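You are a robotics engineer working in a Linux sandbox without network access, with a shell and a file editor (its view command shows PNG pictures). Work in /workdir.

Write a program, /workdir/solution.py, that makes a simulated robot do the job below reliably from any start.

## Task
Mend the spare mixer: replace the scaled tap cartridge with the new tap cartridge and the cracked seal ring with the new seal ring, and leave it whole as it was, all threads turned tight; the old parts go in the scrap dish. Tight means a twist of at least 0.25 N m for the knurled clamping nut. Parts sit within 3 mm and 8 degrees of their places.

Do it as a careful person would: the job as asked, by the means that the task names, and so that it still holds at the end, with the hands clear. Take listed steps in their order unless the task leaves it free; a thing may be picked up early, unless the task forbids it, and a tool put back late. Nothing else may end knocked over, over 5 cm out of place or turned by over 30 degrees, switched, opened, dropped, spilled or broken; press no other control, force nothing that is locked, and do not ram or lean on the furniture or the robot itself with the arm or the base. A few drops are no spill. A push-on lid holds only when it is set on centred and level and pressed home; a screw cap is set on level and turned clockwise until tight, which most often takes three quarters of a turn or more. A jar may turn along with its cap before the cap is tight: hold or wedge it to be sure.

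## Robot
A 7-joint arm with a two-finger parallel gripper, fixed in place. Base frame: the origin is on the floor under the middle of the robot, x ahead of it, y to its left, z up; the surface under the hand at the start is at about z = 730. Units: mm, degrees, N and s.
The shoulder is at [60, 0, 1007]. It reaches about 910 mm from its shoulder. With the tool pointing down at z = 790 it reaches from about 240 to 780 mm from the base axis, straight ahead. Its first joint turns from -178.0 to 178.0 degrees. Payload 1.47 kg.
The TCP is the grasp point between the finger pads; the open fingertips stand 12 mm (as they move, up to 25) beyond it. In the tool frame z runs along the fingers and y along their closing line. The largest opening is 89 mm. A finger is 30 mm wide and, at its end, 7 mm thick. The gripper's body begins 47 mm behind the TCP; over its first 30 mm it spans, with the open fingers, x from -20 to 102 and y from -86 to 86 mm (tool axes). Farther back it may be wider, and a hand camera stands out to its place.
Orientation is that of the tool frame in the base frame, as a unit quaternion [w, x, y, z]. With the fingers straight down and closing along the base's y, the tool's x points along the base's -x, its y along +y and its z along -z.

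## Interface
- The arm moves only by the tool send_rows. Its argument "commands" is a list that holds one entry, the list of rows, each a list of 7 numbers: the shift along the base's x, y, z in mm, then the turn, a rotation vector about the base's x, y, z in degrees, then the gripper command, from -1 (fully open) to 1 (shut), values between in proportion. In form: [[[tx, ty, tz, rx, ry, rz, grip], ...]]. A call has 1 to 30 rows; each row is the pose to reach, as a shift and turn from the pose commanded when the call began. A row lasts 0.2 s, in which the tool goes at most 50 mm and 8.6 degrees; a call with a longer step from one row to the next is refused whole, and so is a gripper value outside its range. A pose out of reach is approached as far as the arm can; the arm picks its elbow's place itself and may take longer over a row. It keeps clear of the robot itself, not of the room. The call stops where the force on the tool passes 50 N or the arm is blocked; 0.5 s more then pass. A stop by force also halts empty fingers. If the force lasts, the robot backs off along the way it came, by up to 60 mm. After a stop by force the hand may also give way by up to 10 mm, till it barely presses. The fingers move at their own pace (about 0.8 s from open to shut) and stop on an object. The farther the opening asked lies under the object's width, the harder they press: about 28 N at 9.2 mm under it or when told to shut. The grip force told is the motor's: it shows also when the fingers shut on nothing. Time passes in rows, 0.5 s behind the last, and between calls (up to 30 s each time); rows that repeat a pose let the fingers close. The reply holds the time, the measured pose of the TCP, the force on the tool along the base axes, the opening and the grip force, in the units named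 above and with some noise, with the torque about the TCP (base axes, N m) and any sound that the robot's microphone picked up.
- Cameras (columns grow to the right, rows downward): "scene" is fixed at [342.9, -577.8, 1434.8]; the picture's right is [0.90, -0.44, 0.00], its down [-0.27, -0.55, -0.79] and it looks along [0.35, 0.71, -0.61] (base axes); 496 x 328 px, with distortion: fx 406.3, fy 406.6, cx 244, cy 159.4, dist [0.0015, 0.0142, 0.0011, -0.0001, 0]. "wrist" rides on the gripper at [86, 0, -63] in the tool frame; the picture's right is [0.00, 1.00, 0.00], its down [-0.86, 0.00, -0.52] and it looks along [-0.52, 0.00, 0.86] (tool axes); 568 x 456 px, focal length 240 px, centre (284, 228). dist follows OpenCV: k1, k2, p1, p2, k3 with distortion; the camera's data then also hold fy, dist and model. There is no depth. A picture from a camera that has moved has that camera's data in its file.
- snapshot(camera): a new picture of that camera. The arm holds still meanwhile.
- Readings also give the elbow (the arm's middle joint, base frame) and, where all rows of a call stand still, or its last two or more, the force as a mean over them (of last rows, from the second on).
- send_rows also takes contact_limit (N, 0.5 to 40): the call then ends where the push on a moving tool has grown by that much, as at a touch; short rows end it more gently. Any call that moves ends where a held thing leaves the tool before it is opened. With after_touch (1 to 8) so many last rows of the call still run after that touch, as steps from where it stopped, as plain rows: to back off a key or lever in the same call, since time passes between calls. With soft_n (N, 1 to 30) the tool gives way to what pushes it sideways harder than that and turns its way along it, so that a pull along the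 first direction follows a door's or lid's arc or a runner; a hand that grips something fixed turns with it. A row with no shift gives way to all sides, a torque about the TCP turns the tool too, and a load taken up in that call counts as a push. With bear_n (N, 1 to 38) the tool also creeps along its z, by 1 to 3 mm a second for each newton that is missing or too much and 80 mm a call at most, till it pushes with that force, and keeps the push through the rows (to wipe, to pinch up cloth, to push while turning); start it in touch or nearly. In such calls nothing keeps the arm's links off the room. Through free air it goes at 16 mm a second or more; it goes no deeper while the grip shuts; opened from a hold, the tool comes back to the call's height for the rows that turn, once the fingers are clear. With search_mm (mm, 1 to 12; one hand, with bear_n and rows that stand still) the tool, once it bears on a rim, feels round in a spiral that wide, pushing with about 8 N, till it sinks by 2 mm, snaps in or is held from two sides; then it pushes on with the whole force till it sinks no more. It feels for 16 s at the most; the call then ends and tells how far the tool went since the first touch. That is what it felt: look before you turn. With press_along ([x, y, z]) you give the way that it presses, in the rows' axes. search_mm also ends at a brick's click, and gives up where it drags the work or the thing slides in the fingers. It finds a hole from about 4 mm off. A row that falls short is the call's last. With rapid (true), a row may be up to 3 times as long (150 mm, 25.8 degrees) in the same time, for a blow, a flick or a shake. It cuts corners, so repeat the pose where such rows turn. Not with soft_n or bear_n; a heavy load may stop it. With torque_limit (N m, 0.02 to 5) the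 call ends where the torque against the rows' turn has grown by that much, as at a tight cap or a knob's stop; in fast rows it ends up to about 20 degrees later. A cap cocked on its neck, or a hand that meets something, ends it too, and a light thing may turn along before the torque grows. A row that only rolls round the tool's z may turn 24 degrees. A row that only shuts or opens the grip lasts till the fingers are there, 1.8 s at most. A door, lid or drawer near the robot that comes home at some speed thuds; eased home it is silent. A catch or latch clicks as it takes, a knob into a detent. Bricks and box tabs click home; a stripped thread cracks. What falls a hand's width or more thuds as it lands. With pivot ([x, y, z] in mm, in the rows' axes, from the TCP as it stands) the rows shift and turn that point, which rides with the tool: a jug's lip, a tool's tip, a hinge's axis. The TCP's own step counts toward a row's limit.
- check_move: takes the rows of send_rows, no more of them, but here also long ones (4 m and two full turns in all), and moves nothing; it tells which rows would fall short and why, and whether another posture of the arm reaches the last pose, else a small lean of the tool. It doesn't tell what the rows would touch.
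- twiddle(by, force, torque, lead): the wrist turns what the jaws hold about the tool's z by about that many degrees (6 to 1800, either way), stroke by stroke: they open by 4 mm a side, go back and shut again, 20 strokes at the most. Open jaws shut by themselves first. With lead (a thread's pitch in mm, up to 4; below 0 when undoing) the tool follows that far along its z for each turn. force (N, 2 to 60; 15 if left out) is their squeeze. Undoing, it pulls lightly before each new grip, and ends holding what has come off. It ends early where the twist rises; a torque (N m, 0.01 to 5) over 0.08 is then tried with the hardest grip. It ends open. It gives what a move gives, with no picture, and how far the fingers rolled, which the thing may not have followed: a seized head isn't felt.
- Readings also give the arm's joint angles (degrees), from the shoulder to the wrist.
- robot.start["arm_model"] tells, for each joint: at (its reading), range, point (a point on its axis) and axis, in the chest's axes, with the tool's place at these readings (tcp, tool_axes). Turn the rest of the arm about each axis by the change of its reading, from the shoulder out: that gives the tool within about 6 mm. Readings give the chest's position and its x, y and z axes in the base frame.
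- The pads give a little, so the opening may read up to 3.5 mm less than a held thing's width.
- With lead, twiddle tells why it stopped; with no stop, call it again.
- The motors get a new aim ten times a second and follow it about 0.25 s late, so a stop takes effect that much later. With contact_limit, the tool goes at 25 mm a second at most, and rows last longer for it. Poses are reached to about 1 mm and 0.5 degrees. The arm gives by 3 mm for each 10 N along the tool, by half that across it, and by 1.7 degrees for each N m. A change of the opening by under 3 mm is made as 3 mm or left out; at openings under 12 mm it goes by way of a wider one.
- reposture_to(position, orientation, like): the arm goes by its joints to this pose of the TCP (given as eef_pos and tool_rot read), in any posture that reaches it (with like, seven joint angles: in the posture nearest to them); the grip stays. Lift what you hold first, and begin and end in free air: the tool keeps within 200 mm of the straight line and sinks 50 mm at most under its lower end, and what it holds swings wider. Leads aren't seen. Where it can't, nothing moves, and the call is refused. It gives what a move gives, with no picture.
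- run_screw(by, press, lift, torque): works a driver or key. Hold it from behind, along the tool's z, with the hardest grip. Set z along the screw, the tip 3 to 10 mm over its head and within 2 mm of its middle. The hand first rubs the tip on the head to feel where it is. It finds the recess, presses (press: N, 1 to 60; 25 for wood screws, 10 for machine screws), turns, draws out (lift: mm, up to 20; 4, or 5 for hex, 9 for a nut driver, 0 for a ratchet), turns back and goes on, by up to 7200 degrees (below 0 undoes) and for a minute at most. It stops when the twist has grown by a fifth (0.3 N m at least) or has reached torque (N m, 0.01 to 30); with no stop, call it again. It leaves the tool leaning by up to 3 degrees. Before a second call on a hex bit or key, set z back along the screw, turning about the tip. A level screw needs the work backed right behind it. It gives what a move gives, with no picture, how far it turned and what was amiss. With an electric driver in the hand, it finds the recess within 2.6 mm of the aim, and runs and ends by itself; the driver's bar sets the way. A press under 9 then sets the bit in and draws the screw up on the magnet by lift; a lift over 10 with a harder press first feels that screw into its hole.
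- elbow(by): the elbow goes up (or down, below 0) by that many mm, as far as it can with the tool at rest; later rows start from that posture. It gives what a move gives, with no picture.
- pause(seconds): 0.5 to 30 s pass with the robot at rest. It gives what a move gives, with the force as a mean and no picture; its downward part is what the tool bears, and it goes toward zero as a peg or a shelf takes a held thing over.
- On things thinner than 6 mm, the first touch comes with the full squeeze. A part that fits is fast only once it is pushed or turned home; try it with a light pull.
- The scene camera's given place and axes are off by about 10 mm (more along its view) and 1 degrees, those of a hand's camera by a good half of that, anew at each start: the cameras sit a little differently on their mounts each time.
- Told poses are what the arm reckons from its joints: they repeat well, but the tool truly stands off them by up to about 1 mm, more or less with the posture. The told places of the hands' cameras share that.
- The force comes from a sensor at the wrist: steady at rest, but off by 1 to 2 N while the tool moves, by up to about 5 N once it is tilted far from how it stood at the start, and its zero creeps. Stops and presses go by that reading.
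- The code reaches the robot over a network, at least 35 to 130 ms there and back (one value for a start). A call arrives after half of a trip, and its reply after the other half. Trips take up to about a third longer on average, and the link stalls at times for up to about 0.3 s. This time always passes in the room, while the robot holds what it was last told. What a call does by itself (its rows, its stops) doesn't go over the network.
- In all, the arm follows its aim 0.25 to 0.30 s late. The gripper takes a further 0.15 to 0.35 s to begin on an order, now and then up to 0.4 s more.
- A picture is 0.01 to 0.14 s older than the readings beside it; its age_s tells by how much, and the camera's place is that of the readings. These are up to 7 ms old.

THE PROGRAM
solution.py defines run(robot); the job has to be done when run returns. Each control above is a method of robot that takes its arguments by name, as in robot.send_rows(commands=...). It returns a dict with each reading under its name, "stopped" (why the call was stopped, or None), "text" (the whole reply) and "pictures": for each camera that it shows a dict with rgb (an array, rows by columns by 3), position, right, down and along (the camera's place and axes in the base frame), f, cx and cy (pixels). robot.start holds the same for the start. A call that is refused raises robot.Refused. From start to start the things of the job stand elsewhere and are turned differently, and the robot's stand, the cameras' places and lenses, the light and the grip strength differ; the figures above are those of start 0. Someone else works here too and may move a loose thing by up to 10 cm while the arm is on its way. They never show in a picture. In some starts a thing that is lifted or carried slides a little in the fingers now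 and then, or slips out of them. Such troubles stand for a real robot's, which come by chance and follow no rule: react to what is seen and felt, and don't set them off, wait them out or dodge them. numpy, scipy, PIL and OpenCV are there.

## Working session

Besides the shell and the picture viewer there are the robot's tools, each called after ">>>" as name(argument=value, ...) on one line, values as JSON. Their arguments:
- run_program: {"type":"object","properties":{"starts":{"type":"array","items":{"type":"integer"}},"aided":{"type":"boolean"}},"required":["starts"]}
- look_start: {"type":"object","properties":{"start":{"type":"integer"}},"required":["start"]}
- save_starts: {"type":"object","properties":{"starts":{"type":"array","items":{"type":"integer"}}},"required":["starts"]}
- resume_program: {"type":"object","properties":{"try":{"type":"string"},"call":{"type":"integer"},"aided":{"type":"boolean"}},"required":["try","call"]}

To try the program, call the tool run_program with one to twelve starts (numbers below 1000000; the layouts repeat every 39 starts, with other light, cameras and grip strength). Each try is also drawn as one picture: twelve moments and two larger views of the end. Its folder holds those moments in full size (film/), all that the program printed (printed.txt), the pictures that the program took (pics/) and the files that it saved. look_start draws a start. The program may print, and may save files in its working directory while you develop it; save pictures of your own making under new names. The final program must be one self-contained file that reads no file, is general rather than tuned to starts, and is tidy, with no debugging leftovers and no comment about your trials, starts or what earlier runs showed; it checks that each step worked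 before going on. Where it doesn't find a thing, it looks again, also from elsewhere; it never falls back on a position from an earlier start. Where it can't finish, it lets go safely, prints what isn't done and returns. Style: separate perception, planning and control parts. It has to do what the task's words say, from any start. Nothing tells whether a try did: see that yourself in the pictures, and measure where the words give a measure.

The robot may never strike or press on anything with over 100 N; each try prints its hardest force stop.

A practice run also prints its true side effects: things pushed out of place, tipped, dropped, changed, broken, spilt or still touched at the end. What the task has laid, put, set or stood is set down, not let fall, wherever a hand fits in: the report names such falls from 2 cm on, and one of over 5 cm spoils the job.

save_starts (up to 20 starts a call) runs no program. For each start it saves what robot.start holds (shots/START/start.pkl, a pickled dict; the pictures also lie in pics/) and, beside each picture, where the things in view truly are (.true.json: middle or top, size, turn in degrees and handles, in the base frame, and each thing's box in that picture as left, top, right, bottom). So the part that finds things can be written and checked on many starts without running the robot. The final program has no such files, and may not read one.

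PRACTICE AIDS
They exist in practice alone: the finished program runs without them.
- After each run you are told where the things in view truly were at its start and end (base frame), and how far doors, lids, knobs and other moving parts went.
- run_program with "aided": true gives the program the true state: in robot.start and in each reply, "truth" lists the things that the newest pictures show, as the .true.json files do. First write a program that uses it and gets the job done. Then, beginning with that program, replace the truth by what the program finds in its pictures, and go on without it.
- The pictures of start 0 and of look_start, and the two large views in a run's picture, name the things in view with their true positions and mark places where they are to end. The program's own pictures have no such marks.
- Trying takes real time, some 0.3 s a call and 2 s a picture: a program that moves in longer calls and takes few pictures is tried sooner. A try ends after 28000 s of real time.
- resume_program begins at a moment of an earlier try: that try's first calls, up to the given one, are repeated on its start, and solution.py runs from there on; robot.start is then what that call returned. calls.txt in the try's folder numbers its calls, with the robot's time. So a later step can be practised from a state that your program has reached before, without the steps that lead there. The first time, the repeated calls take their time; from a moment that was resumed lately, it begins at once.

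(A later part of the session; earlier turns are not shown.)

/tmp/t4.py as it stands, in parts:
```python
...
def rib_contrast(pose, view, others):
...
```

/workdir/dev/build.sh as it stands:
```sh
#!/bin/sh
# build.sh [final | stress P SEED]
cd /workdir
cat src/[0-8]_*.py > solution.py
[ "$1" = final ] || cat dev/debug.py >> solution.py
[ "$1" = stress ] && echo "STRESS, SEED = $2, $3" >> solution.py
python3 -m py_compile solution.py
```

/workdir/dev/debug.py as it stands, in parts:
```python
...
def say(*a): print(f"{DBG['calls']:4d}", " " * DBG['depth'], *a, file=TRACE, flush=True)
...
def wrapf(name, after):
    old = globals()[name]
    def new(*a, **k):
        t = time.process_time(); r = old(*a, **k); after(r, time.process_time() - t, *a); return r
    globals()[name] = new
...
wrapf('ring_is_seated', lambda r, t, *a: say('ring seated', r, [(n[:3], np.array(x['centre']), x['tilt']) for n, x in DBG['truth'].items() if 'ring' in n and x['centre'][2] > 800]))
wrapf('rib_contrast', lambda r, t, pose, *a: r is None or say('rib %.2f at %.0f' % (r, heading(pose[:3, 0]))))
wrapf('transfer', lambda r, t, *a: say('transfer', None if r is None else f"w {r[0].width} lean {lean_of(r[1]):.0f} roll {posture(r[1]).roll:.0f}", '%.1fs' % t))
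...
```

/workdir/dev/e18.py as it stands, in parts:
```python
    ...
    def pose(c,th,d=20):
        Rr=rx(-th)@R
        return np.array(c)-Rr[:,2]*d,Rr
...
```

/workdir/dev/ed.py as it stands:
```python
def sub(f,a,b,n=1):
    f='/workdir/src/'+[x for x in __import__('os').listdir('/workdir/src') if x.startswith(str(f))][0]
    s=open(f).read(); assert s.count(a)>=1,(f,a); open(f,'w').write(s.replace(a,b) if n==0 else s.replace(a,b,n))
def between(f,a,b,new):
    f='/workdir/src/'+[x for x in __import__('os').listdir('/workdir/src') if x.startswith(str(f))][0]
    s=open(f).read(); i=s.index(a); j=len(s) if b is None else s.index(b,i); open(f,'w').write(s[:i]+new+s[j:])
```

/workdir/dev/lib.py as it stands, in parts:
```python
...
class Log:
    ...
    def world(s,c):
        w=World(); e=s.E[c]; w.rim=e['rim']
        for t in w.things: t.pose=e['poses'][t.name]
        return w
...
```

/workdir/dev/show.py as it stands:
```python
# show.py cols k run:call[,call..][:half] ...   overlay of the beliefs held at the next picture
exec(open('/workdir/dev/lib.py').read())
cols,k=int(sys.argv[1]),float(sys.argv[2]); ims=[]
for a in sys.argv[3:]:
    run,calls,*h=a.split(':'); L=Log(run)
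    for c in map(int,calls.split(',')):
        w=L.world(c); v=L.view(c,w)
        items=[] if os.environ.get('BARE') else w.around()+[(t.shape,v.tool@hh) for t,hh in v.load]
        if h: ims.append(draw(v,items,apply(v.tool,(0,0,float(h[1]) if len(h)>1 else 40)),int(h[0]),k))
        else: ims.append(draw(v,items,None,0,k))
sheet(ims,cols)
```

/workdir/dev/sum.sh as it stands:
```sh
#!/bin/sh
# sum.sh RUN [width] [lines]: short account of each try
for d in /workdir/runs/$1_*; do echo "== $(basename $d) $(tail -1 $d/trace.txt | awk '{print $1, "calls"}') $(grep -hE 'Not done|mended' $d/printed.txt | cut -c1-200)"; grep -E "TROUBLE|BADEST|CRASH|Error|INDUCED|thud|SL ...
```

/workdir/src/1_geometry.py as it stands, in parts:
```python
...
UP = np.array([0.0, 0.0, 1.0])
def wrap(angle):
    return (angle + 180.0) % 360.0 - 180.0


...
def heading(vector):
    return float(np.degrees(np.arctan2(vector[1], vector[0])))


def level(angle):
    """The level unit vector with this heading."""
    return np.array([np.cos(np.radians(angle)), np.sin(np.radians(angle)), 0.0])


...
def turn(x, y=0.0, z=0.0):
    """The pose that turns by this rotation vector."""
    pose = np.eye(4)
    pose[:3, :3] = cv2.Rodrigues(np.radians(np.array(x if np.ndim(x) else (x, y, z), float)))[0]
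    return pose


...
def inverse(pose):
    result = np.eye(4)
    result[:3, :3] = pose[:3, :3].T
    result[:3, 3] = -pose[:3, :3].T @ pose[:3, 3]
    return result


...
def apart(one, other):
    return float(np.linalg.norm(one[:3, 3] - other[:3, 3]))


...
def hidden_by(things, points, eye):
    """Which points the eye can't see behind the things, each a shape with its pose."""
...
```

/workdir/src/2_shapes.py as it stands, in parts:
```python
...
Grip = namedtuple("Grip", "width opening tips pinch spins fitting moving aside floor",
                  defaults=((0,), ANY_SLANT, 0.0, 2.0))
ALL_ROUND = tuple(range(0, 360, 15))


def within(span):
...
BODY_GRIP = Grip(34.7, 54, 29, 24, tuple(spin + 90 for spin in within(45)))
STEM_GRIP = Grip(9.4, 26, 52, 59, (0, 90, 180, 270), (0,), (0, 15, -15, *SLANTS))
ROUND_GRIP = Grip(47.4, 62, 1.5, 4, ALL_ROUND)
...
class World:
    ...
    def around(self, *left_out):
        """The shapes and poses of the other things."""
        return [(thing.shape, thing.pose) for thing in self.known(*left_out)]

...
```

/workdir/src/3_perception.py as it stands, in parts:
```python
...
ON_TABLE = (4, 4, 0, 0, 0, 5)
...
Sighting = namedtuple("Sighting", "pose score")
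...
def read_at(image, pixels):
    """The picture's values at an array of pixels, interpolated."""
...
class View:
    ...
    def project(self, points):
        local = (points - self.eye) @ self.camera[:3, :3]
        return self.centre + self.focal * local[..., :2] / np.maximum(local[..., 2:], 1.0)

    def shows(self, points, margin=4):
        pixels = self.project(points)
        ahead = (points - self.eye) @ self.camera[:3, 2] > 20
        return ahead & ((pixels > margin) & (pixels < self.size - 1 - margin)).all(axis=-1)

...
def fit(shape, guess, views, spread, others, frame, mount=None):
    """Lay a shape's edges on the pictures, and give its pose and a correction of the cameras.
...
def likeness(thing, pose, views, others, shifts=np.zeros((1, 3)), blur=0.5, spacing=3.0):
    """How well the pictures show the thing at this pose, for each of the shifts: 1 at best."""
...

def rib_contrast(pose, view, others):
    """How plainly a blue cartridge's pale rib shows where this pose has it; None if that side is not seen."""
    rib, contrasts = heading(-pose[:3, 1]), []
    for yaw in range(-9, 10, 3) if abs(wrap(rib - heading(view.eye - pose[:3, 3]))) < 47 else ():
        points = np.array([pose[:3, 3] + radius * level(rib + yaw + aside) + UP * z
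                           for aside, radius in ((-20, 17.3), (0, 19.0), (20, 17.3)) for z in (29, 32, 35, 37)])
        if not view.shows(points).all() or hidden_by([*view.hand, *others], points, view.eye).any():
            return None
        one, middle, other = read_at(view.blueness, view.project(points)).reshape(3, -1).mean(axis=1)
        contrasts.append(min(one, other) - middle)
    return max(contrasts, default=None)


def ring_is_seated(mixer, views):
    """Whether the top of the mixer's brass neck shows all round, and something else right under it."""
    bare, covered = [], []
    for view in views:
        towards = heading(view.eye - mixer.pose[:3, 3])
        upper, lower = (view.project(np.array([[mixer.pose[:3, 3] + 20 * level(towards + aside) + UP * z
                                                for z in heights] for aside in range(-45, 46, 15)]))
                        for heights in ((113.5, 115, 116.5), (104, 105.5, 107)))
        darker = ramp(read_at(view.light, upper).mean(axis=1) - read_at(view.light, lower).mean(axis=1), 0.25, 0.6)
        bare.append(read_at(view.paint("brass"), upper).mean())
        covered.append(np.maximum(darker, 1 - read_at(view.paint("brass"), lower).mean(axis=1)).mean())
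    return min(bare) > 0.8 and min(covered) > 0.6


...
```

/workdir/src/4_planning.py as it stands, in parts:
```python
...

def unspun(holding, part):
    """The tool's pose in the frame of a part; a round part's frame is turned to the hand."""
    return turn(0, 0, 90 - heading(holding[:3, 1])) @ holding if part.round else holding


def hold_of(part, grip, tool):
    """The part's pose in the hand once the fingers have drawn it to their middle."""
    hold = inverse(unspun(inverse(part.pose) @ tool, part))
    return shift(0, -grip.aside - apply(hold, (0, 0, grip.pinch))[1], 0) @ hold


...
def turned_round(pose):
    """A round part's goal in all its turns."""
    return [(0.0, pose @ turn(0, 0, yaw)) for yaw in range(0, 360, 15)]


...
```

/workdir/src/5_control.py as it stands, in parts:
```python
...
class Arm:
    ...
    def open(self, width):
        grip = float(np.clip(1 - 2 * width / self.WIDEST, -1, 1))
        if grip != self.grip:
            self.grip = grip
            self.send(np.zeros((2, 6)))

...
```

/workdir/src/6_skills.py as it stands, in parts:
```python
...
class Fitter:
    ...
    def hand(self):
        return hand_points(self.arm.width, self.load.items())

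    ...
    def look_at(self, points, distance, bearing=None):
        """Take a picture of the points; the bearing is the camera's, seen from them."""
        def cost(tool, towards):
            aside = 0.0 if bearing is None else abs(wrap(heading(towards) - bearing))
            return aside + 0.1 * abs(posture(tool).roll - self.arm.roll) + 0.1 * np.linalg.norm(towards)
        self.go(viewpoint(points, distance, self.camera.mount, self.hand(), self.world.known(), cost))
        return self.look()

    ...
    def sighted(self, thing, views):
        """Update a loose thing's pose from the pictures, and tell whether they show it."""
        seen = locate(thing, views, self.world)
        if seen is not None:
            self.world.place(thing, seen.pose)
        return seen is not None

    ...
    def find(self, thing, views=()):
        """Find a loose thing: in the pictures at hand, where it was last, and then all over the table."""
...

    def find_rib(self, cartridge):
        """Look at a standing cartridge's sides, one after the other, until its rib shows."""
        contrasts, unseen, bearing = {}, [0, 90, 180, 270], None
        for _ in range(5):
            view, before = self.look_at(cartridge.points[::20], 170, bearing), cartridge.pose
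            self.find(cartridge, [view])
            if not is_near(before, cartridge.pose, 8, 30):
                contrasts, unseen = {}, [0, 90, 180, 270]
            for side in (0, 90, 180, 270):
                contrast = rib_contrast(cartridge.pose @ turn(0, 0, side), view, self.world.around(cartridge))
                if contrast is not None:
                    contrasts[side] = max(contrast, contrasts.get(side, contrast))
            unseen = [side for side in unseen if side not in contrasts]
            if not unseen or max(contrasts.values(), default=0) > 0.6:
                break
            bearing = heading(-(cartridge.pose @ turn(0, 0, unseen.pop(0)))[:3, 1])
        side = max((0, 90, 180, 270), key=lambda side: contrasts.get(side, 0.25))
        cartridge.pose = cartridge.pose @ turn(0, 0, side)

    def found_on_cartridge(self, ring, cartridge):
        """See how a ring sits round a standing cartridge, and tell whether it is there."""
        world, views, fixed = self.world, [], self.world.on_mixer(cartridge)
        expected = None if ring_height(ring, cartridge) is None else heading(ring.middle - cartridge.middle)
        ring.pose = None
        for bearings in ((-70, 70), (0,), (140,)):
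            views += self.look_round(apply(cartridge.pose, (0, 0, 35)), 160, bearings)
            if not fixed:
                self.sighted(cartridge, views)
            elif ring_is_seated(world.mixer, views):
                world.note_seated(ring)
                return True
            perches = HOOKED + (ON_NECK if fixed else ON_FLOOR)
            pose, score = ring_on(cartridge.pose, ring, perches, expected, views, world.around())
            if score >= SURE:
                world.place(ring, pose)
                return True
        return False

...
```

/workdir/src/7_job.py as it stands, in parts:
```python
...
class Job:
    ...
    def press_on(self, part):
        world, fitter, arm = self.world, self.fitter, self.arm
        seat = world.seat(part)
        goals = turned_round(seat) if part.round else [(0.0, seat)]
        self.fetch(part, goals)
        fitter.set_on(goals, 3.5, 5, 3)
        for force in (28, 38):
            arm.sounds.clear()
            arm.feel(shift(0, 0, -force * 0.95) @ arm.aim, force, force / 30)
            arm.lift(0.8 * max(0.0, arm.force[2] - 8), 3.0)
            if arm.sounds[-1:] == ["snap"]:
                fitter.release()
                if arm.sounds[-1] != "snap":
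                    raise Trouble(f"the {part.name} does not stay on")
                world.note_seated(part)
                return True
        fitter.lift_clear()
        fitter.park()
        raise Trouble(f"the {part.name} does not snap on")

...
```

```bash
cd /workdir && cat > /tmp/e3.py <<'E'
exec(open('/workdir/dev/ed.py').read())
between(3,'def rib_contrast(','def ring_is_seated','''def rib_contrast(pose, views, others):
    """How plainly a blue cartridge's pale rib shows where this pose has it; None if that side is not seen."""
    rib, contrasts = heading(-pose[:3, 1]), []
    points = np.array([pose[:3, 3] + radius * level(rib + aside) + UP * z
                       for aside, radius in ((-20, 17.3), (0, 19.0), (20, 17.3)) for z in (29, 32, 35, 37)])
    for view in views:
        if (abs(wrap(rib - heading(view.eye - pose[:3, 3]))) < 55 and view.shows(points).all()
                and not hidden_by([*view.hand, *others], points, view.eye).any()):
            one, middle, other = read_at(view.blueness, view.project(points)).reshape(3, -1).mean(axis=1)
            contrasts.append(min(one, other) - middle)
    return max(contrasts, default=None)


def keyed_pose(cartridge, views, others):
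    """A standing cartridge's pose with its rib where it shows, or else out of sight; and how plainly it shows."""
    def merit(pose):
        contrast = rib_contrast(pose, views, others)
        return (0.25 if contrast is None else contrast) + 2 * likeness(cartridge, pose, views, others)[0]
    guess = max((cartridge.pose @ turn(0, 0, side + more) for side in SIDES for more in range(-16, 17, 4)), key=merit)
    return Sighting(fit(cartridge.shape, guess, views, ON_TABLE, others, guess)[0],
                    rib_contrast(guess, views, others) or 0.0)


''')
between(6,'    def find_rib(self','    def found_on_cartridge','''    def find_rib(self, cartridge):
        """Look at a standing cartridge's sides, one after the other, until its rib shows."""
        views, tried, others = [], [], self.world.around(cartridge)
        for _ in range(5):
            views.append(self.look_at(cartridge.points[::20], 170, tried[-1] if tried else None))
            before = cartridge.pose
            self.find(cartridge, views[-1:])
            if apart(before, cartridge.pose) > 8:
                views, tried = views[-1:], []
            self.sighted(cartridge, views)
            cartridge.pose, contrast = keyed_pose(cartridge, views, others)
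            sides = [cartridge.pose @ turn(0, 0, side) for side in SIDES]
            unseen = [heading(-pose[:3, 1]) for pose in sides if rib_contrast(pose, views, others) is None]
            unseen = [side for side in unseen if all(abs(wrap(side - bearing)) > 45 for bearing in tried)]
            if contrast > 0.55 or not unseen:
                return
            tried.append(unseen[0])

''')
sub(2,'ALL_ROUND = tuple(range(0, 360, 15))\n','ALL_ROUND = tuple(range(0, 360, 15))\nSIDES = (0, 90, 180, 270)\n')
sub(2,'Grip(9.4, 26, 52, 59, (0, 90, 180, 270),','Grip(9.4, 26, 52, 59, SIDES,')
s=open('/workdir/dev/debug.py').read()
a=s.index("wrapf('rib_contrast'"); b=s.index('\n',a)
s=s[:a]+"wrapf('keyed_pose', lambda r, t, c, views, o: say('rib %.2f at %.0f' % (r.score, heading(r.pose[:3, 0])), len(views)))"+s[b:]
open('/workdir/dev/debug.py','w').write(s)
E
python3 /tmp/e3.py; dev/build.sh
```

```text
(no output)
```

>>> run_program(starts=[55,56,57,58,60,61,62,63], aided=true)

```text
start 55: the program ran to its end; ended at 723 s after 261 calls; force stops 0; side effects: none; picture: runs/040_start55/film.png
truly, at the start (base frame, mm): new tap cartridge middle [710.0, 22.0, 764.0], turned 47.0 degrees; new seal ring middle [499.0, 294.0, 734.0], turned 169.0 degrees; dome cover middle [665.0, 158.0, 854.0], turned -90.0 degrees; tap handle middle [665.0, 119.0, 889.0], turned -90.0 degrees; scrap dish top [550.0, -128.0, 734.0], turned -54.0 degrees
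truly, at the end (base frame, mm): dome cover middle [665.0, 158.0, 854.0], turned -93.0 degrees; tap handle middle [667.0, 119.0, 889.0], turned -88.0 degrees; scaled tap cartridge middle [540.0, -117.0, 768.0], turned -84.0 degrees; cracked seal ring middle [540.0, -117.0, 738.0], turned -83.0 degrees; scrap dish top [550.0, -128.0, 734.0], turned -54.0 degrees; tap leaflet middle [905.0, 207.0, 863.0], turned -97.0 degrees; scrap dish middle [550.0, -128.0, 744.0], turned -54.0 degrees
The mixer is mended.

start 56: the program ran to its end; ended at 779 s after 290 calls; force stops 0; side effects: none; picture: runs/040_start56/film.png
truly, at the start (base frame, mm): new tap cartridge middle [602.0, 104.0, 764.0], turned 37.0 degrees; new seal ring middle [413.0, -3.0, 734.0], turned 76.0 degrees; dome cover middle [615.0, -42.0, 854.0], turned -90.0 degrees; tap handle middle [615.0, -81.0, 889.0], turned -90.0 degrees; scrap dish top [481.0, -257.0, 734.0], turned -110.0 degrees; scrap dish middle [481.0, -257.0, 744.0], turned -110.0 degrees
truly, at the end (base frame, mm): dome cover middle [615.0, -42.0, 854.0], turned -49.0 degrees; tap handle middle [615.0, -81.0, 889.0], turned -90.0 degrees; scaled tap cartridge middle [476.0, -269.0, 768.0], turned -110.0 degrees; cracked seal ring middle [476.0, -269.0, 738.0], turned -110.0 degrees; scrap dish top [481.0, -257.0, 734.0], turned -110.0 degrees; tap leaflet middle [803.0, -26.0, 863.0], turned -96.0 degrees; scrap dish middle [481.0, -257.0, 744.0], turned -110.0 degrees
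The mixer is mended.

start 57: the program ran to its end; ended at 812 s after 283 calls; force stops 0; side effects: none; picture: runs/040_start57/film.png
truly, at the start (base frame, mm): new tap cartridge middle [606.0, 197.0, 764.0], turned 48.0 degrees; new seal ring middle [543.0, -41.0, 734.0], turned 9.0 degrees; dome cover middle [615.0, 8.0, 854.0], turned -90.0 degrees; tap handle middle [615.0, -31.0, 889.0], turned -90.0 degrees; scrap dish top [532.0, -202.0, 734.0], turned -63.0 degrees; scrap dish middle [532.0, -202.0, 744.0], turned -63.0 degrees
truly, at the end (base frame, mm): dome cover middle [615.0, 8.0, 854.0], turned -90.0 degrees; tap handle middle [615.0, -31.0, 889.0], turned -90.0 degrees; scaled tap cartridge middle [541.0, -214.0, 768.0], turned 148.0 degrees; cracked seal ring middle [541.0, -213.0, 738.0], turned 146.0 degrees; scrap dish top [532.0, -202.0, 734.0], turned -63.0 degrees; tap leaflet middle [851.0, -120.0, 863.0], turned -98.0 degrees; scrap dish middle [532.0, -202.0, 744.0], turned -63.0 degrees
The mixer is mended.

start 58: the program ran to its end; ended at 858 s after 313 calls; force stops 1, the hardest at 50 N; side effects: none; picture: runs/040_start58/film.png
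truly, at the start (base frame, mm): new tap cartridge middle [673.0, 102.0, 764.0], turned 74.0 degrees; new seal ring middle [552.0, 19.0, 734.0], turned 45.0 degrees; dome cover middle [715.0, 8.0, 854.0], turned -90.0 degrees; tap handle middle [715.0, -31.0, 889.0], turned -90.0 degrees; scrap dish top [733.0, -305.0, 734.0], turned -108.0 degrees
truly, at the end (base frame, mm): dome cover middle [715.0, 8.0, 854.0], turned -68.0 degrees; tap handle middle [715.0, -31.0, 889.0], turned -90.0 degrees; scaled tap cartridge middle [724.0, -255.0, 768.0], turned -140.0 degrees; cracked seal ring middle [732.0, -318.0, 738.0], turned 148.0 degrees; scrap dish top [734.0, -306.0, 734.0], turned -108.0 degrees; tap leaflet middle [908.0, 45.0, 863.0], turned -75.0 degrees; scrap dish middle [734.0, -306.0, 744.0], turned -108.0 degrees
The mixer is mended.

start 60: the program ran to its end; ended at 735 s after 268 calls; force stops 0; side effects: none; picture: runs/040_start60/film.png
truly, at the start (base frame, mm): new tap cartridge middle [678.0, 256.0, 764.0], turned -91.0 degrees; new seal ring middle [588.0, 128.0, 734.0], turned -146.0 degrees; dome cover middle [665.0, 108.0, 854.0], turned -90.0 degrees; tap handle middle [665.0, 69.0, 889.0], turned -90.0 degrees; scrap dish top [566.0, -169.0, 734.0], turned -119.0 degrees
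truly, at the end (base frame, mm): dome cover middle [665.0, 108.0, 854.0], turned -92.0 degrees; tap handle middle [666.0, 69.0, 889.0], turned -89.0 degrees; scaled tap cartridge middle [564.0, -167.0, 768.0], turned -150.0 degrees; cracked seal ring middle [565.0, -168.0, 738.0], turned -153.0 degrees; scrap dish top [566.0, -169.0, 734.0], turned -119.0 degrees; tap leaflet middle [874.0, 12.0, 863.0], turned -97.0 degrees; scrap dish middle [566.0, -169.0, 744.0], turned -119.0 degrees
The mixer is mended.

start 61: the program ran to its end; ended at 720 s after 262 calls; force stops 0; side effects: none; picture: runs/040_start61/film.png
truly, at the start (base frame, mm): new tap cartridge middle [565.0, -42.0, 764.0], turned 8.0 degrees; new seal ring middle [684.0, -108.0, 734.0], turned 150.0 degrees; dome cover middle [715.0, 58.0, 854.0], turned -90.0 degrees; tap handle middle [715.0, 19.0, 889.0], turned -90.0 degrees; scrap dish top [696.0, -257.0, 734.0], turned -91.0 degrees
truly, at the end (base frame, mm): dome cover middle [715.0, 58.0, 854.0], turned -74.0 degrees; tap handle middle [716.0, 19.0, 889.0], turned -89.0 degrees; scaled tap cartridge middle [695.0, -260.0, 768.0], turned -31.0 degrees; cracked seal ring middle [695.0, -259.0, 738.0], turned -30.0 degrees; scrap dish top [696.0, -257.0, 734.0], turned -91.0 degrees; tap leaflet middle [961.0, 40.0, 863.0], turned -84.0 degrees; scrap dish middle [696.0, -257.0, 744.0], turned -91.0 degrees
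The mixer is mended.

start 62: the program ran to its end; ended at 726 s after 267 calls; force stops 0; side effects: none; picture: runs/040_start62/film.png
truly, at the start (base frame, mm): new tap cartridge middle [616.0, 309.0, 764.0], turned 61.0 degrees; new seal ring middle [469.0, 280.0, 734.0], turned -79.0 degrees; dome cover middle [615.0, 158.0, 854.0], turned -90.0 degrees; tap handle middle [615.0, 119.0, 889.0], turned -90.0 degrees; scrap dish top [552.0, -47.0, 734.0], turned -73.0 degrees; scrap dish middle [552.0, -47.0, 744.0], turned -73.0 degrees
truly, at the end (base frame, mm): dome cover middle [615.0, 158.0, 854.0], turned -105.0 degrees; tap handle middle [615.0, 119.0, 889.0], turned -91.0 degrees; scaled tap cartridge middle [559.0, -60.0, 768.0], turned 169.0 degrees; cracked seal ring middle [559.0, -60.0, 738.0], turned 169.0 degrees; scrap dish top [552.0, -47.0, 734.0], turned -73.0 degrees; tap leaflet middle [840.0, 170.0, 863.0], turned -90.0 degrees; scrap dish middle [552.0, -47.0, 744.0], turned -73.0 degrees
The mixer is mended.

start 63: the program ran to its end; ended at 746 s after 268 calls; force stops 0; side effects: none; picture: runs/040_start63/film.png
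truly, at the start (base frame, mm): new tap cartridge middle [459.0, 102.0, 764.0], turned 127.0 degrees; new seal ring middle [555.0, 231.0, 734.0], turned 136.0 degrees; dome cover middle [615.0, 8.0, 854.0], turned -90.0 degrees; tap handle middle [615.0, -31.0, 889.0], turned -90.0 degrees; scrap dish top [616.0, -257.0, 734.0], turned -78.0 degrees; scrap dish middle [616.0, -257.0, 744.0], turned -78.0 degrees
truly, at the end (base frame, mm): dome cover middle [615.0, 8.0, 854.0], turned -107.0 degrees; tap handle middle [615.0, -31.0, 889.0], turned -90.0 degrees; scaled tap cartridge middle [618.0, -269.0, 768.0], turned 131.0 degrees; cracked seal ring middle [619.0, -269.0, 738.0], turned 133.0 degrees; scrap dish top [616.0, -257.0, 734.0], turned -78.0 degrees; tap leaflet middle [804.0, 76.0, 863.0], turned -100.0 degrees; scrap dish middle [616.0, -257.0, 744.0], turned -78.0 degrees
The mixer is mended.
```

```bash
cd /workdir && dev/sum.sh 040 200 20
```

```text
== 040_start55 261 calls The mixer is mended.
== 040_start56 290 calls The mixer is mended.
 21 hold SLID [-0.1 -0.1 0.1] 0.44 [484.4 140.4 822.8] yaw 59 tilt 0 | err [ 0.4 -0.6 -0.2] truth yaw 60 tilt 0
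 139 * send_rows {} [602.2 94.8 915.3] F [ 1. -0.2 -0.6] w 0.0 j7 -53 heard: thud | stopped in row 9: the held thing left the tool
 139 TROUBLE Lost the part slipped out of the fingers at [602.2 94.8 915.3] w 0.0
 149 confirmed True 0.49/0.14 [618.5 102. 764. ] yaw 38 tilt 0 | err [ 0.5 0. -0. ] truth yaw 38 tilt 0
 245 TROUBLE Lost the part slipped out of the fingers at [614.9 231.9 889.3] w 14.9
 254 confirmed True 0.40/0.18/0.19 [623.1 178.4 750.5] yaw -2 tilt 0 | err [0.1 0.4 0.5] truth yaw -37 tilt 0
== 040_start57 283 calls The mixer is mended.
 161 TROUBLE Trouble the fingers did not get hold of the new ring at [523.5 -51.1 783.3] w 22.0
 167 confirmed True 0.45 [471.8 -43.7 734. ] yaw 1 tilt 0 | err [ 1.8 0.3 -0. ] truth yaw 7 tilt 0
== 040_start58 313 calls The mixer is mended.
 14 locate scrap dish [7, 9, 11, 14] 0.55 [ 733.9 -301.6 743.8] yaw 72 tilt 0 | err [0.9 3.4 0. ] truth yaw -108 tilt 0 BADEST 1.8s
 127 shift_aside scaled cartridge
 152 hold SLID [ 2.7 -0.3 -3.9] 0.43 [ 727.2 -318.6 816.8] yaw 44 tilt 4 | err [-0.8 0.4 0.8] truth yaw 150 tilt 5
 198 hold SLID [ 0.6 -0.4 -2.5] 0.47 [714.5 1.8 912.3] yaw 178 tilt 5 | err [-0.5 0.8 0.3] truth yaw -14 tilt 4
 237 lowered False [-0.2 -0.3 4.4]
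 238 * send_rows {} [712.2 8.9 880.4] F [ 3.4 -0.1 -1.5] w 46.5 j7 5 stopped in row 7: the force on the tool passed its limit at 50 N (the readings are from after the stop)
 242 hold SLID [ 7.4 0. 13. ] 0.49 [720.4 9.1 904.2] yaw -180 tilt 4 | err [-0.6 1.1 -0.8] truth yaw 135 tilt 4
== 040_start60 268 calls The mixer is mended.
 15 locate scrap dish [7, 9, 11, 15] 0.39 [ 573. -161.6 743.7] yaw 61 tilt 0 | err [7. 7.4 0. ] truth yaw -119 tilt 0 BADEST 1.8s
== 040_start61 262 calls The mixer is mended.
 235 TROUBLE Trouble the fingers did not get hold of the handle at [564.6 83.4 789.7] w 63.6
 241 confirmed True 0.34/0.26 [471.5 136.8 743. ] yaw 172 tilt 0 | err [-0.5 0.8 0. ] truth yaw 173 tilt 0
== 040_start62 267 calls The mixer is mended.
 110 hold kept 0.29 [556.2 -60.4 844. ] yaw 168 tilt 0 | err [0.2 1.6 6. ] truth yaw 168 tilt 3 BADEST
== 040_start63 268 calls The mixer is mended.
```

```bash
cd /workdir && sed -E 's/ +/ /g' runs/040_start58/trace.txt | cut -c1-230 | awk '($1>=196 && $1<=275)'; python3 dev/show.py 3 2 040_start58:230,242:110:20 040_start60:7,9,11,15
```

```text
 196 set_on
 198 hold SLID [ 0.6 -0.4 -2.5] 0.47 [714.5 1.8 912.3] yaw 178 tilt 5 | err [-0.5 0.8 0.3] truth yaw -14 tilt 4
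 199 lower_onto
 201 * send_rows {'contact_limit': 4.0} [712.6 -19.9 886.8] F [0.5 0.5 0.6] w 5.7 j7 -2 stopped in row 3: touch
 201 lowered True [ 0.8 -0.6 0.2]
 203 fit_ring
 203 found_on_cartridge new ring new cartridge
 207 ring seated False [('new', array([714., 4., 854.]), 30)]
 207 ring on new ring [205, 207] 0.46 dir -100 exp -77 z 28 [714.1 4.3 853.5] yaw -100 tilt 33 | err [ 0.1 0.3 -0.5] truth yaw -10 tilt 30
 207 lead_down new ring new cartridge
 207 grasp new ring
 211 held w 46.8 [712.6 -4.1 866.3] lean 33 j7 72/72
 214 lower_onto
 215 * send_rows {'contact_limit': 4.0} [714.2 8.1 853. ] F [ 1.2 -0.3 0.9] w 46.8 j7 96 stopped in row 23: touch
 215 lowered True [ 0.7 -0.6 1.9]
 217 fit_ring
 217 found_on_cartridge new ring new cartridge
 221 ring seated True [('new', array([715., 8., 836.]), 0)]
 221 fit_nut
 221 take clamping nut
 221 transfer w 47 lean 0 roll 6 0.1s
 224 locate clamping nut [224] 0.60 [664.6 233.6 741.5] yaw -150 tilt 0 | err [-0.4 0.6 -0.5] truth yaw 151 tilt 0 0.1s
 224 grasp clamping nut
 227 held w 46.5 [664.9 233.6 757.3] lean 0 j7 10/6
 228 set_on
 230 hold kept 0.45 [714.1 8.6 917.5] yaw -180 tilt 0 | err [ 0.1 0.6 -0.5] truth yaw 136 tilt 0
 230 lower_onto
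 232 * send_rows {'contact_limit': 4.0} [714.9 8.6 877.5] F [-0.3 0.3 0. ] w 46.5 j7 1 stopped in row 9: touch
 233 * send_rows {'bear_n': 6, 'search_mm': 3, 'press_along': [0, 0, -1]} [714.6 8.7 877.3] F [-1. 2.9 5.7] w 46.5 j7 2 the tool went since the first touch: [-0.3, 0.1, -0.3]
 234 * send_rows {'contact_limit': 4.0} [714.6 8.7 877.3] F [0.6 0.2 0. ] w 46.5 j7 2 stopped in row 4: touch
 235 * send_rows {'bear_n': 6, 'search_mm': 3, 'press_along': [0, 0, -1]} [714.5 8.6 877. ] F [-4.6 4.4 4.4] w 46.5 j7 4 the tool went since the first touch: [-0.1, -0.2, -0.3]
 236 * send_rows {'contact_limit': 4.0} [714.5 8.6 877. ] F [ 0.5 0.9 -0.1] w 46.5 j7 4 stopped in row 4: touch
 237 * send_rows {'bear_n': 6, 'search_mm': 3, 'press_along': [0, 0, -1]} [714.3 8.4 876.7] F [ 0.5 -1. 5. ] w 46.5 j7 5 the tool went since the first touch: [-0.4, 0.1, -0.5]
 237 lowered False [-0.2 -0.3 4.4]
 238 * send_rows {} [712.2 8.9 880.4] F [ 3.4 -0.1 -1.5] w 46.5 j7 5 stopped in row 7: the force on the tool passed its limit at 50 N (the readings are from after the stop)
 242 hold SLID [ 7.4 0. 13. ] 0.49 [720.4 9.1 904.2] yaw -180 tilt 4 | err [-0.6 1.1 -0.8] truth yaw 135 tilt 4
 243 lower_onto
 245 * send_rows {'contact_limit': 4.0} [710.3 8.3 885.6] F [ 1.1 -0.8 0.2] w 46.5 j7 -0 stopped in row 13: touch
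 245 lowered True [ 0.3 -0.3 -0.1]
 247 grasp clamping nut
 250 held w 46.5 [713.9 8.6 873.2] lean 0 j7 1/0
 250 tighten
 270 * send_rows {'torque_limit': 0.3} [714.6 8.5 868.3] F [0.6 0.3 0. ] w 47.1 j7 -104 stopped in row 3: the torque grew by the amount asked
 274 * send_rows {'torque_limit': 0.45} [714.2 9.3 867.9] F [-0.2 1.3 0. ] w 47.1 j7 -103 stopped in row 3: the torque grew by the amount asked
 274 turned 1100
```

```bash
cd /workdir && cat > /tmp/e4.py <<'E'
exec(open('/workdir/dev/ed.py').read())
between(4,'def unspun(','def hold_of','''def unspun(holding, grip):
    """The tool's pose in the frame of a part; the frame of a ring held by its wall is turned to the hand."""
    return turn(0, 0, 90 - heading(holding[:3, 1])) @ holding if grip.aside else holding


''')
sub(4,'unspun(inverse(part.pose) @ tool, part)','unspun(inverse(part.pose) @ tool, grip)',0)
sub(7,'''        world, fitter, arm = self.world, self.fitter, self.arm
        seat = world.seat(part)
        goals = turned_round(seat) if part.round else [(0.0, seat)]
''','''        world, fitter, arm = self.world, self.fitter, self.arm
        goals = [(0.0, world.seat(part))]
''')
E
python3 /tmp/e4.py; dev/build.sh; for d in runs/03[89]_* runs/040_*; do sed -E 's/ +/ /g' $d/trace.txt | awk '/fit_nut/{s="nut"} /press_on dome/{s="dome"} /press_on handle/{s="handle"} /insert new/{s="cart"} /fit_ring/{s="ring"} /search_mm/{n[s]++} /lowered/{z[s]=z[s] " " $NF} END{for(k in z) printf "%s:%s(%d) ", k, z[k], n[k]; print ""}'; done
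```

```text
nut: 0.6](0) ring: -1.1] 0.3](1) dome: 1.2](0) cart: ](0) handle: 1.1](0) 
nut: 0.2](0) ring: -1.3] -1.5](1) dome: 1.4](0) cart: -0.1](0) handle: 0.9](1) 
nut: 0.7](0) ring: -0.5] -0.2](1) dome: 1.3](0) cart: ](0) handle: 1.4](1) 
nut: 0.3](0) ring: -1.1] 0.7](0) dome: 1.2](0) cart: ](0) handle: 1.2](1) 
nut: 0.4](0) ring: -2.9] 0.5](0) dome: ](0) cart: 0.1](0) handle: 1.2](0) 
nut: 0.4](0) ring: -0.2] -1.1](1) dome: 0.8](0) cart: -0.3](0) handle: 0.9](0) 
nut: 0.3](0) ring: ] 1.4](0) dome: 1.2](0) cart: 0.1](0) handle: 0.7](1) 
nut: 0.3](0) ring: -1.2] -0.9](1) dome: ](0) cart: 7.3](0) handle: 1.1](1) 
nut: 0.3](0) ring: 0.1] -0.8](1) dome: 1.3](0) cart: 7.9](0) handle: ](0) 
nut: 0.1](0) ring: -0.8] 2.1](0) dome: 1.2](0) cart: 7.7](0) handle: 1.6](0) 
nut: 0.4](0) ring: ] 1.5](0) dome: 1.4](0) cart: 7.4](0) handle: 0.9](1) 
nut: 0.2](0) ring: -1.5] -0.9](1) dome: 1.3](0) cart: ](0) handle: 0.9](1) 
nut: 0.4](0) ring: -1.6] 1.9](0) dome: 1.2](0) cart: ](0) handle: 0.8](0) 
nut: 0.3](0) ring: -0.9] 0.2](1) dome: ](0) cart: -0.1](0) handle: 1.3](0) 
nut: 0.6](0) ring: -1.5] 1.7](0) dome: 1.2](0) cart: 7.6](0) handle: ] 8.2] 1.2](6) 
nut: 0.3](0) ring: -0.9] 0.9](0) dome: 1.6](1) cart: -0.4](0) handle: 1.3](0) 
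nut: 0.7](0) ring: -0.5] 1.7](0) dome: 0.9](0) cart: 0.2](0) handle: ](0) 
nut: 0.5](0) ring: -1.4] 1.1](0) dome: 1.1](0) cart: -0.2](0) handle: 1.1](0) 
nut: 0.3](1) ring: -0.5] ](1) dome: 1.3](0) cart: 0.1](0) handle: 1.2](1) 
nut: 4.4] -0.1](3) ring: 0.2] 1.9](0) dome: ](0) cart: -0.2](0) handle: 1.1](0) 
nut: 0.2](0) ring: -0.9] 1.4](0) dome: 1.1](0) cart: -0.1](0) handle: 1.4](0) 
nut: 0.3](0) ring: -1.2] ](0) dome: 1.2](0) cart: -0.4](0) handle: 1.2](0) 
nut: 0.2](0) ring: -0.8] -1.5](1) dome: 1.1](1) cart: 0.1](0) handle: 0.8](0) 
nut: 0.4](0) ring: -1.8] 0.6](0) dome: 1.3](1) cart: 0.1](0) handle: 1.3](0) 
```

>>> run_program(starts=[64,65,66,67,68,69,70,71], aided=true)

```text
start 64: the program ran to its end; ended at 722 s after 260 calls; force stops 0; side effects: none; picture: runs/041_start64/film.png
truly, at the start (base frame, mm): new tap cartridge middle [716.0, 85.0, 764.0], turned -133.0 degrees; new seal ring middle [608.0, 111.0, 734.0], turned -93.0 degrees; dome cover middle [615.0, -42.0, 854.0], turned -90.0 degrees; tap handle middle [615.0, -81.0, 889.0], turned -90.0 degrees; scrap dish top [489.0, -301.0, 734.0], turned -100.0 degrees
truly, at the end (base frame, mm): dome cover middle [615.0, -42.0, 854.0], turned -88.0 degrees; tap handle middle [615.0, -81.0, 889.0], turned -91.0 degrees; scaled tap cartridge middle [488.0, -299.0, 768.0], turned -130.0 degrees; cracked seal ring middle [489.0, -298.0, 738.0], turned -131.0 degrees; scrap dish top [489.0, -301.0, 734.0], turned -100.0 degrees; tap leaflet middle [875.0, -67.0, 863.0], turned -88.0 degrees; scrap dish middle [489.0, -301.0, 744.0], turned -100.0 degrees
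The mixer is mended.

start 65: the program ran to its end; ended at 757 s after 280 calls; force stops 0; side effects: none; picture: runs/041_start65/film.png
truly, at the start (base frame, mm): new tap cartridge middle [607.0, 270.0, 764.0], turned 46.0 degrees; new seal ring middle [752.0, 168.0, 734.0], turned 146.0 degrees; dome cover middle [615.0, 8.0, 854.0], turned -90.0 degrees; tap handle middle [615.0, -31.0, 889.0], turned -90.0 degrees; scrap dish top [617.0, -253.0, 734.0], turned -130.0 degrees
truly, at the end (base frame, mm): dome cover middle [615.0, 8.0, 854.0], turned -89.0 degrees; tap handle middle [615.0, -31.0, 889.0], turned -90.0 degrees; scaled tap cartridge middle [609.0, -261.0, 768.0], turned 142.0 degrees; cracked seal ring middle [608.0, -262.0, 738.0], turned 137.0 degrees; scrap dish top [617.0, -253.0, 734.0], turned -130.0 degrees; tap leaflet middle [854.0, -111.0, 863.0], turned -95.0 degrees; scrap dish middle [617.0, -253.0, 744.0], turned -130.0 degrees
The mixer is mended.

start 66: the program ran to its end; ended at 788 s after 280 calls; force stops 0; side effects: none; picture: runs/041_start66/film.png
truly, at the start (base frame, mm): new tap cartridge middle [686.0, -3.0, 764.0], turned -124.0 degrees; new seal ring middle [481.0, 153.0, 734.0], turned -21.0 degrees; dome cover middle [615.0, 58.0, 854.0], turned -90.0 degrees; tap handle middle [615.0, 19.0, 889.0], turned -90.0 degrees; scrap dish top [503.0, -219.0, 734.0], turned -94.0 degrees; scrap dish middle [503.0, -219.0, 744.0], turned -94.0 degrees
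truly, at the end (base frame, mm): dome cover middle [615.0, 58.0, 854.0], turned -89.0 degrees; tap handle middle [615.0, 19.0, 889.0], turned -91.0 degrees; scaled tap cartridge middle [504.0, -203.0, 768.0], turned -95.0 degrees; cracked seal ring middle [504.0, -203.0, 738.0], turned -98.0 degrees; scrap dish top [503.0, -219.0, 734.0], turned -94.0 degrees; tap leaflet middle [851.0, 104.0, 863.0], turned -92.0 degrees; scrap dish middle [503.0, -219.0, 744.0], turned -94.0 degrees
The mixer is mended.

start 67: the program ran to its end; ended at 692 s after 263 calls; force stops 0; side effects: none; picture: runs/041_start67/film.png
truly, at the start (base frame, mm): new tap cartridge middle [694.0, 270.0, 764.0], turned 38.0 degrees; new seal ring middle [636.0, 6.0, 734.0], turned 111.0 degrees; dome cover middle [715.0, 58.0, 854.0], turned -90.0 degrees; tap handle middle [715.0, 19.0, 889.0], turned -90.0 degrees; scrap dish top [700.0, -193.0, 734.0], turned -127.0 degrees
truly, at the end (base frame, mm): dome cover middle [715.0, 58.0, 854.0], turned -89.0 degrees; tap handle middle [715.0, 19.0, 889.0], turned -90.0 degrees; scaled tap cartridge middle [692.0, -204.0, 768.0], turned 112.0 degrees; cracked seal ring middle [692.0, -204.0, 738.0], turned 111.0 degrees; scrap dish top [700.0, -193.0, 734.0], turned -127.0 degrees; tap leaflet middle [943.0, 14.0, 863.0], turned -82.0 degrees; scrap dish middle [700.0, -193.0, 744.0], turned -127.0 degrees
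The mixer is mended.

start 68: the program ran to its end; ended at 708 s after 268 calls; force stops 0; side effects: none; picture: runs/041_start68/film.png
truly, at the start (base frame, mm): new tap cartridge middle [586.0, -108.0, 764.0], turned -120.0 degrees; new seal ring middle [465.0, 53.0, 734.0], turned 176.0 degrees; dome cover middle [665.0, 8.0, 854.0], turned -90.0 degrees; tap handle middle [665.0, -31.0, 889.0], turned -90.0 degrees; scrap dish top [655.0, -251.0, 734.0], turned -126.0 degrees; scrap dish middle [655.0, -251.0, 744.0], turned -126.0 degrees
truly, at the end (base frame, mm): dome cover middle [665.0, 8.0, 854.0], turned -82.0 degrees; tap handle middle [665.0, -31.0, 889.0], turned -90.0 degrees; scaled tap cartridge middle [655.0, -249.0, 768.0], turned 146.0 degrees; cracked seal ring middle [655.0, -250.0, 738.0], turned 147.0 degrees; scrap dish top [655.0, -251.0, 734.0], turned -126.0 degrees; tap leaflet middle [923.0, -61.0, 863.0], turned -89.0 degrees; scrap dish middle [655.0, -251.0, 744.0], turned -126.0 degrees
The mixer is mended.

start 69: the program ran to its end; ended at 813 s after 306 calls; force stops 0; side effects: none; picture: runs/041_start69/film.png
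truly, at the start (base frame, mm): new tap cartridge middle [427.0, 128.0, 764.0], turned 115.0 degrees; new seal ring middle [705.0, -88.0, 734.0], turned -137.0 degrees; dome cover middle [615.0, -93.0, 854.0], turned -90.0 degrees; tap handle middle [615.0, -132.0, 889.0], turned -90.0 degrees; scrap dish top [618.0, -270.0, 734.0], turned -113.0 degrees; scrap dish middle [618.0, -270.0, 744.0], turned -113.0 degrees
truly, at the end (base frame, mm): dome cover middle [615.0, -93.0, 854.0], turned -90.0 degrees; tap handle middle [615.0, -132.0, 889.0], turned -90.0 degrees; scaled tap cartridge middle [662.0, -241.0, 768.0], turned -82.0 degrees; cracked seal ring middle [608.0, -298.0, 738.0], turned 136.0 degrees; scrap dish top [619.0, -270.0, 734.0], turned -113.0 degrees; scrap dish middle [619.0, -270.0, 744.0], turned -113.0 degrees; tap leaflet middle [869.0, -117.0, 863.0], turned -91.0 degrees
The mixer is mended.

start 70: the program ran to its end; ended at 684 s after 260 calls; force stops 0; side effects: none; picture: runs/041_start70/film.png
truly, at the start (base frame, mm): new tap cartridge middle [596.0, 93.0, 764.0], turned 15.0 degrees; new seal ring middle [652.0, 314.0, 734.0], turned -121.0 degrees; dome cover middle [665.0, 108.0, 854.0], turned -90.0 degrees; tap handle middle [665.0, 69.0, 889.0], turned -90.0 degrees; scrap dish top [630.0, -161.0, 734.0], turned -86.0 degrees
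truly, at the end (base frame, mm): dome cover middle [665.0, 108.0, 854.0], turned -89.0 degrees; tap handle middle [666.0, 69.0, 889.0], turned -89.0 degrees; scaled tap cartridge middle [633.0, -174.0, 768.0], turned -57.0 degrees; cracked seal ring middle [633.0, -175.0, 738.0], turned -58.0 degrees; scrap dish top [630.0, -161.0, 734.0], turned -86.0 degrees; tap leaflet middle [848.0, 114.0, 863.0], turned -97.0 degrees; scrap dish middle [630.0, -161.0, 744.0], turned -86.0 degrees
The mixer is mended.

start 71: the program ran to its end; ended at 696 s after 262 calls; force stops 0; side effects: none; picture: runs/041_start71/film.png
truly, at the start (base frame, mm): new tap cartridge middle [721.0, 53.0, 764.0], turned -54.0 degrees; new seal ring middle [756.0, 127.0, 734.0], turned -33.0 degrees; dome cover middle [665.0, 107.0, 854.0], turned -90.0 degrees; tap handle middle [665.0, 68.0, 889.0], turned -90.0 degrees; scrap dish top [634.0, -247.0, 734.0], turned -119.0 degrees
truly, at the end (base frame, mm): dome cover middle [665.0, 108.0, 854.0], turned -89.0 degrees; tap handle middle [664.0, 69.0, 889.0], turned -91.0 degrees; scaled tap cartridge middle [627.0, -258.0, 768.0], turned -179.0 degrees; cracked seal ring middle [627.0, -258.0, 738.0], turned 180.0 degrees; scrap dish top [634.0, -247.0, 734.0], turned -119.0 degrees; tap leaflet middle [909.0, 71.0, 863.0], turned -90.0 degrees; scrap dish middle [634.0, -247.0, 744.0], turned -119.0 degrees
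The mixer is mended.
```

```bash
cd /workdir && dev/sum.sh 041 200 20
```

```text
== 041_start64 260 calls The mixer is mended.
== 041_start65 280 calls The mixer is mended.
 16 locate new cartridge [9, 12, 14, 16] 0.46/0.14 [610.3 268.2 764. ] yaw 43 tilt 0 | err [ 3.3 -1.8 0. ] truth yaw 46 tilt 0 BADEST 6.5s
 25 hold SLID [-0.5 -0.1 6.1] 0.28 [444.9 -28.2 809.1] yaw -119 tilt 12 | err [-1.1 -1.2 0.1] truth yaw -118 tilt 13
 78 hold SLID [-0.5 0.2 2.8] 0.47 [ 516.5 -117.9 818.6] yaw -150 tilt 1 | err [ 0.5 0.1 -1.4] truth yaw 59 tilt 0
 139 * send_rows {} [610.7 150.9 903.9] F [ 0. 0.5 -0.1] w 0.0 j7 -8 heard: thud | stopped in row 14: the held thing left the tool
 139 TROUBLE Lost the part slipped out of the fingers at [610.7 150.9 903.9] w 0.0
 148 confirmed True 0.49/0.11 [602.4 195.2 764. ] yaw 12 tilt 0 | err [ 1.4 -0.8 -0. ] truth yaw 12 tilt 0
 173 hold SLID [-2.3 -0.2 -2.5] 0.48 [623.7 4.7 911.5] yaw -91 tilt 7 | err [1.7 0.7 1.5] truth yaw -134 tilt 7
== 041_start66 280 calls The mixer is mended.
 249 TROUBLE Lost the part slipped out of the fingers at [464.3 8.2 862.6] w 25.6
 258 confirmed True 0.33/0.15 [461.8 -27. 743. ] yaw -122 tilt 0 | err [ 0.8 -1. 0. ] truth yaw -123 tilt 0
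 266 hold SLID [-0.7 0.2 0.3] 0.39 [614.4 18. 918.8] yaw -91 tilt 0 | err [ 0.4 -1. -0.2] truth yaw -92 tilt 0
== 041_start67 263 calls The mixer is mended.
== 041_start68 268 calls The mixer is mended.
 26 hold SLID [-0.4 0.1 -0.2] 0.46 [550. 158.2 822.7] yaw 179 tilt 0 | err [-1. 0.2 0.7] truth yaw 180 tilt 0
== 041_start69 306 calls The mixer is mended.
 16 locate new cartridge [9, 12, 14, 16] 0.44/0.19 [424. 124.8 764. ] yaw -41 tilt 0 | err [-3. -3.2 -0. ] truth yaw 115 tilt 0 BADEST 7.0s
 127 shift_aside scaled cartridge
 145 locate cracked ring [145] 0.44 [ 436.2 -292.7 732. ] yaw 142 tilt 0 | err [-2.8 1.3 -2. ] truth yaw -150 tilt 0 BADEST 0.1s
 151 hold SLID [ 0.3 -0.2 -2.5] 0.42 [ 599.6 -312.7 818. ] yaw 68 tilt 1 | err [-1.4 0.3 -1. ] truth yaw 137 tilt 1
 167 locate scrap dish [167] 0.46 [ 622.7 -272.7 743.8] yaw 67 tilt 0 | err [ 3.7 -2.7 0. ] truth yaw -113 tilt 0 BADEST 0.2s
 169 locate scrap dish [169] 0.46 [ 621.2 -272.2 743.8] yaw 67 tilt 0 | err [ 2.2 -2.2 0. ] truth yaw -113 tilt 0 BADEST 0.2s
 178 locate new cartridge [178] 0.47 [423.9 125.8 764. ] yaw -59 tilt 0 | err [-3.1 -2.2 -0. ] truth yaw 115 tilt 0 BADEST 0.3s
 178 locate new cartridge [178] 0.47 [423.9 125.7 764. ] yaw -57 tilt 0 | err [-3.1 -2.3 -0. ] truth yaw 115 tilt 0 BADEST 0.2s
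 201 hold SLID [-1.6 -0.3 -0.5] 0.39 [620.7 -94.6 911. ] yaw -88 tilt 1 | err [-0.3 -1.6 -0. ] truth yaw -119 tilt 2
== 041_start70 260 calls The mixer is mended.
 14 locate scrap dish [8, 10, 12, 14] 0.50 [ 632.1 -158.4 743.8] yaw -87 tilt 0 | err [2.1 2.6 0. ] truth yaw -86 tilt 0 BADEST 2.3s
== 041_start71 262 calls The mixer is mended.
 155 hold SLID [ 0.2 -0.4 -3.7] 0.47 [665.4 100.3 912.9] yaw 178 tilt 11 | err [ 1.4 -0.7 0.9] truth yaw -93 tilt 8
```

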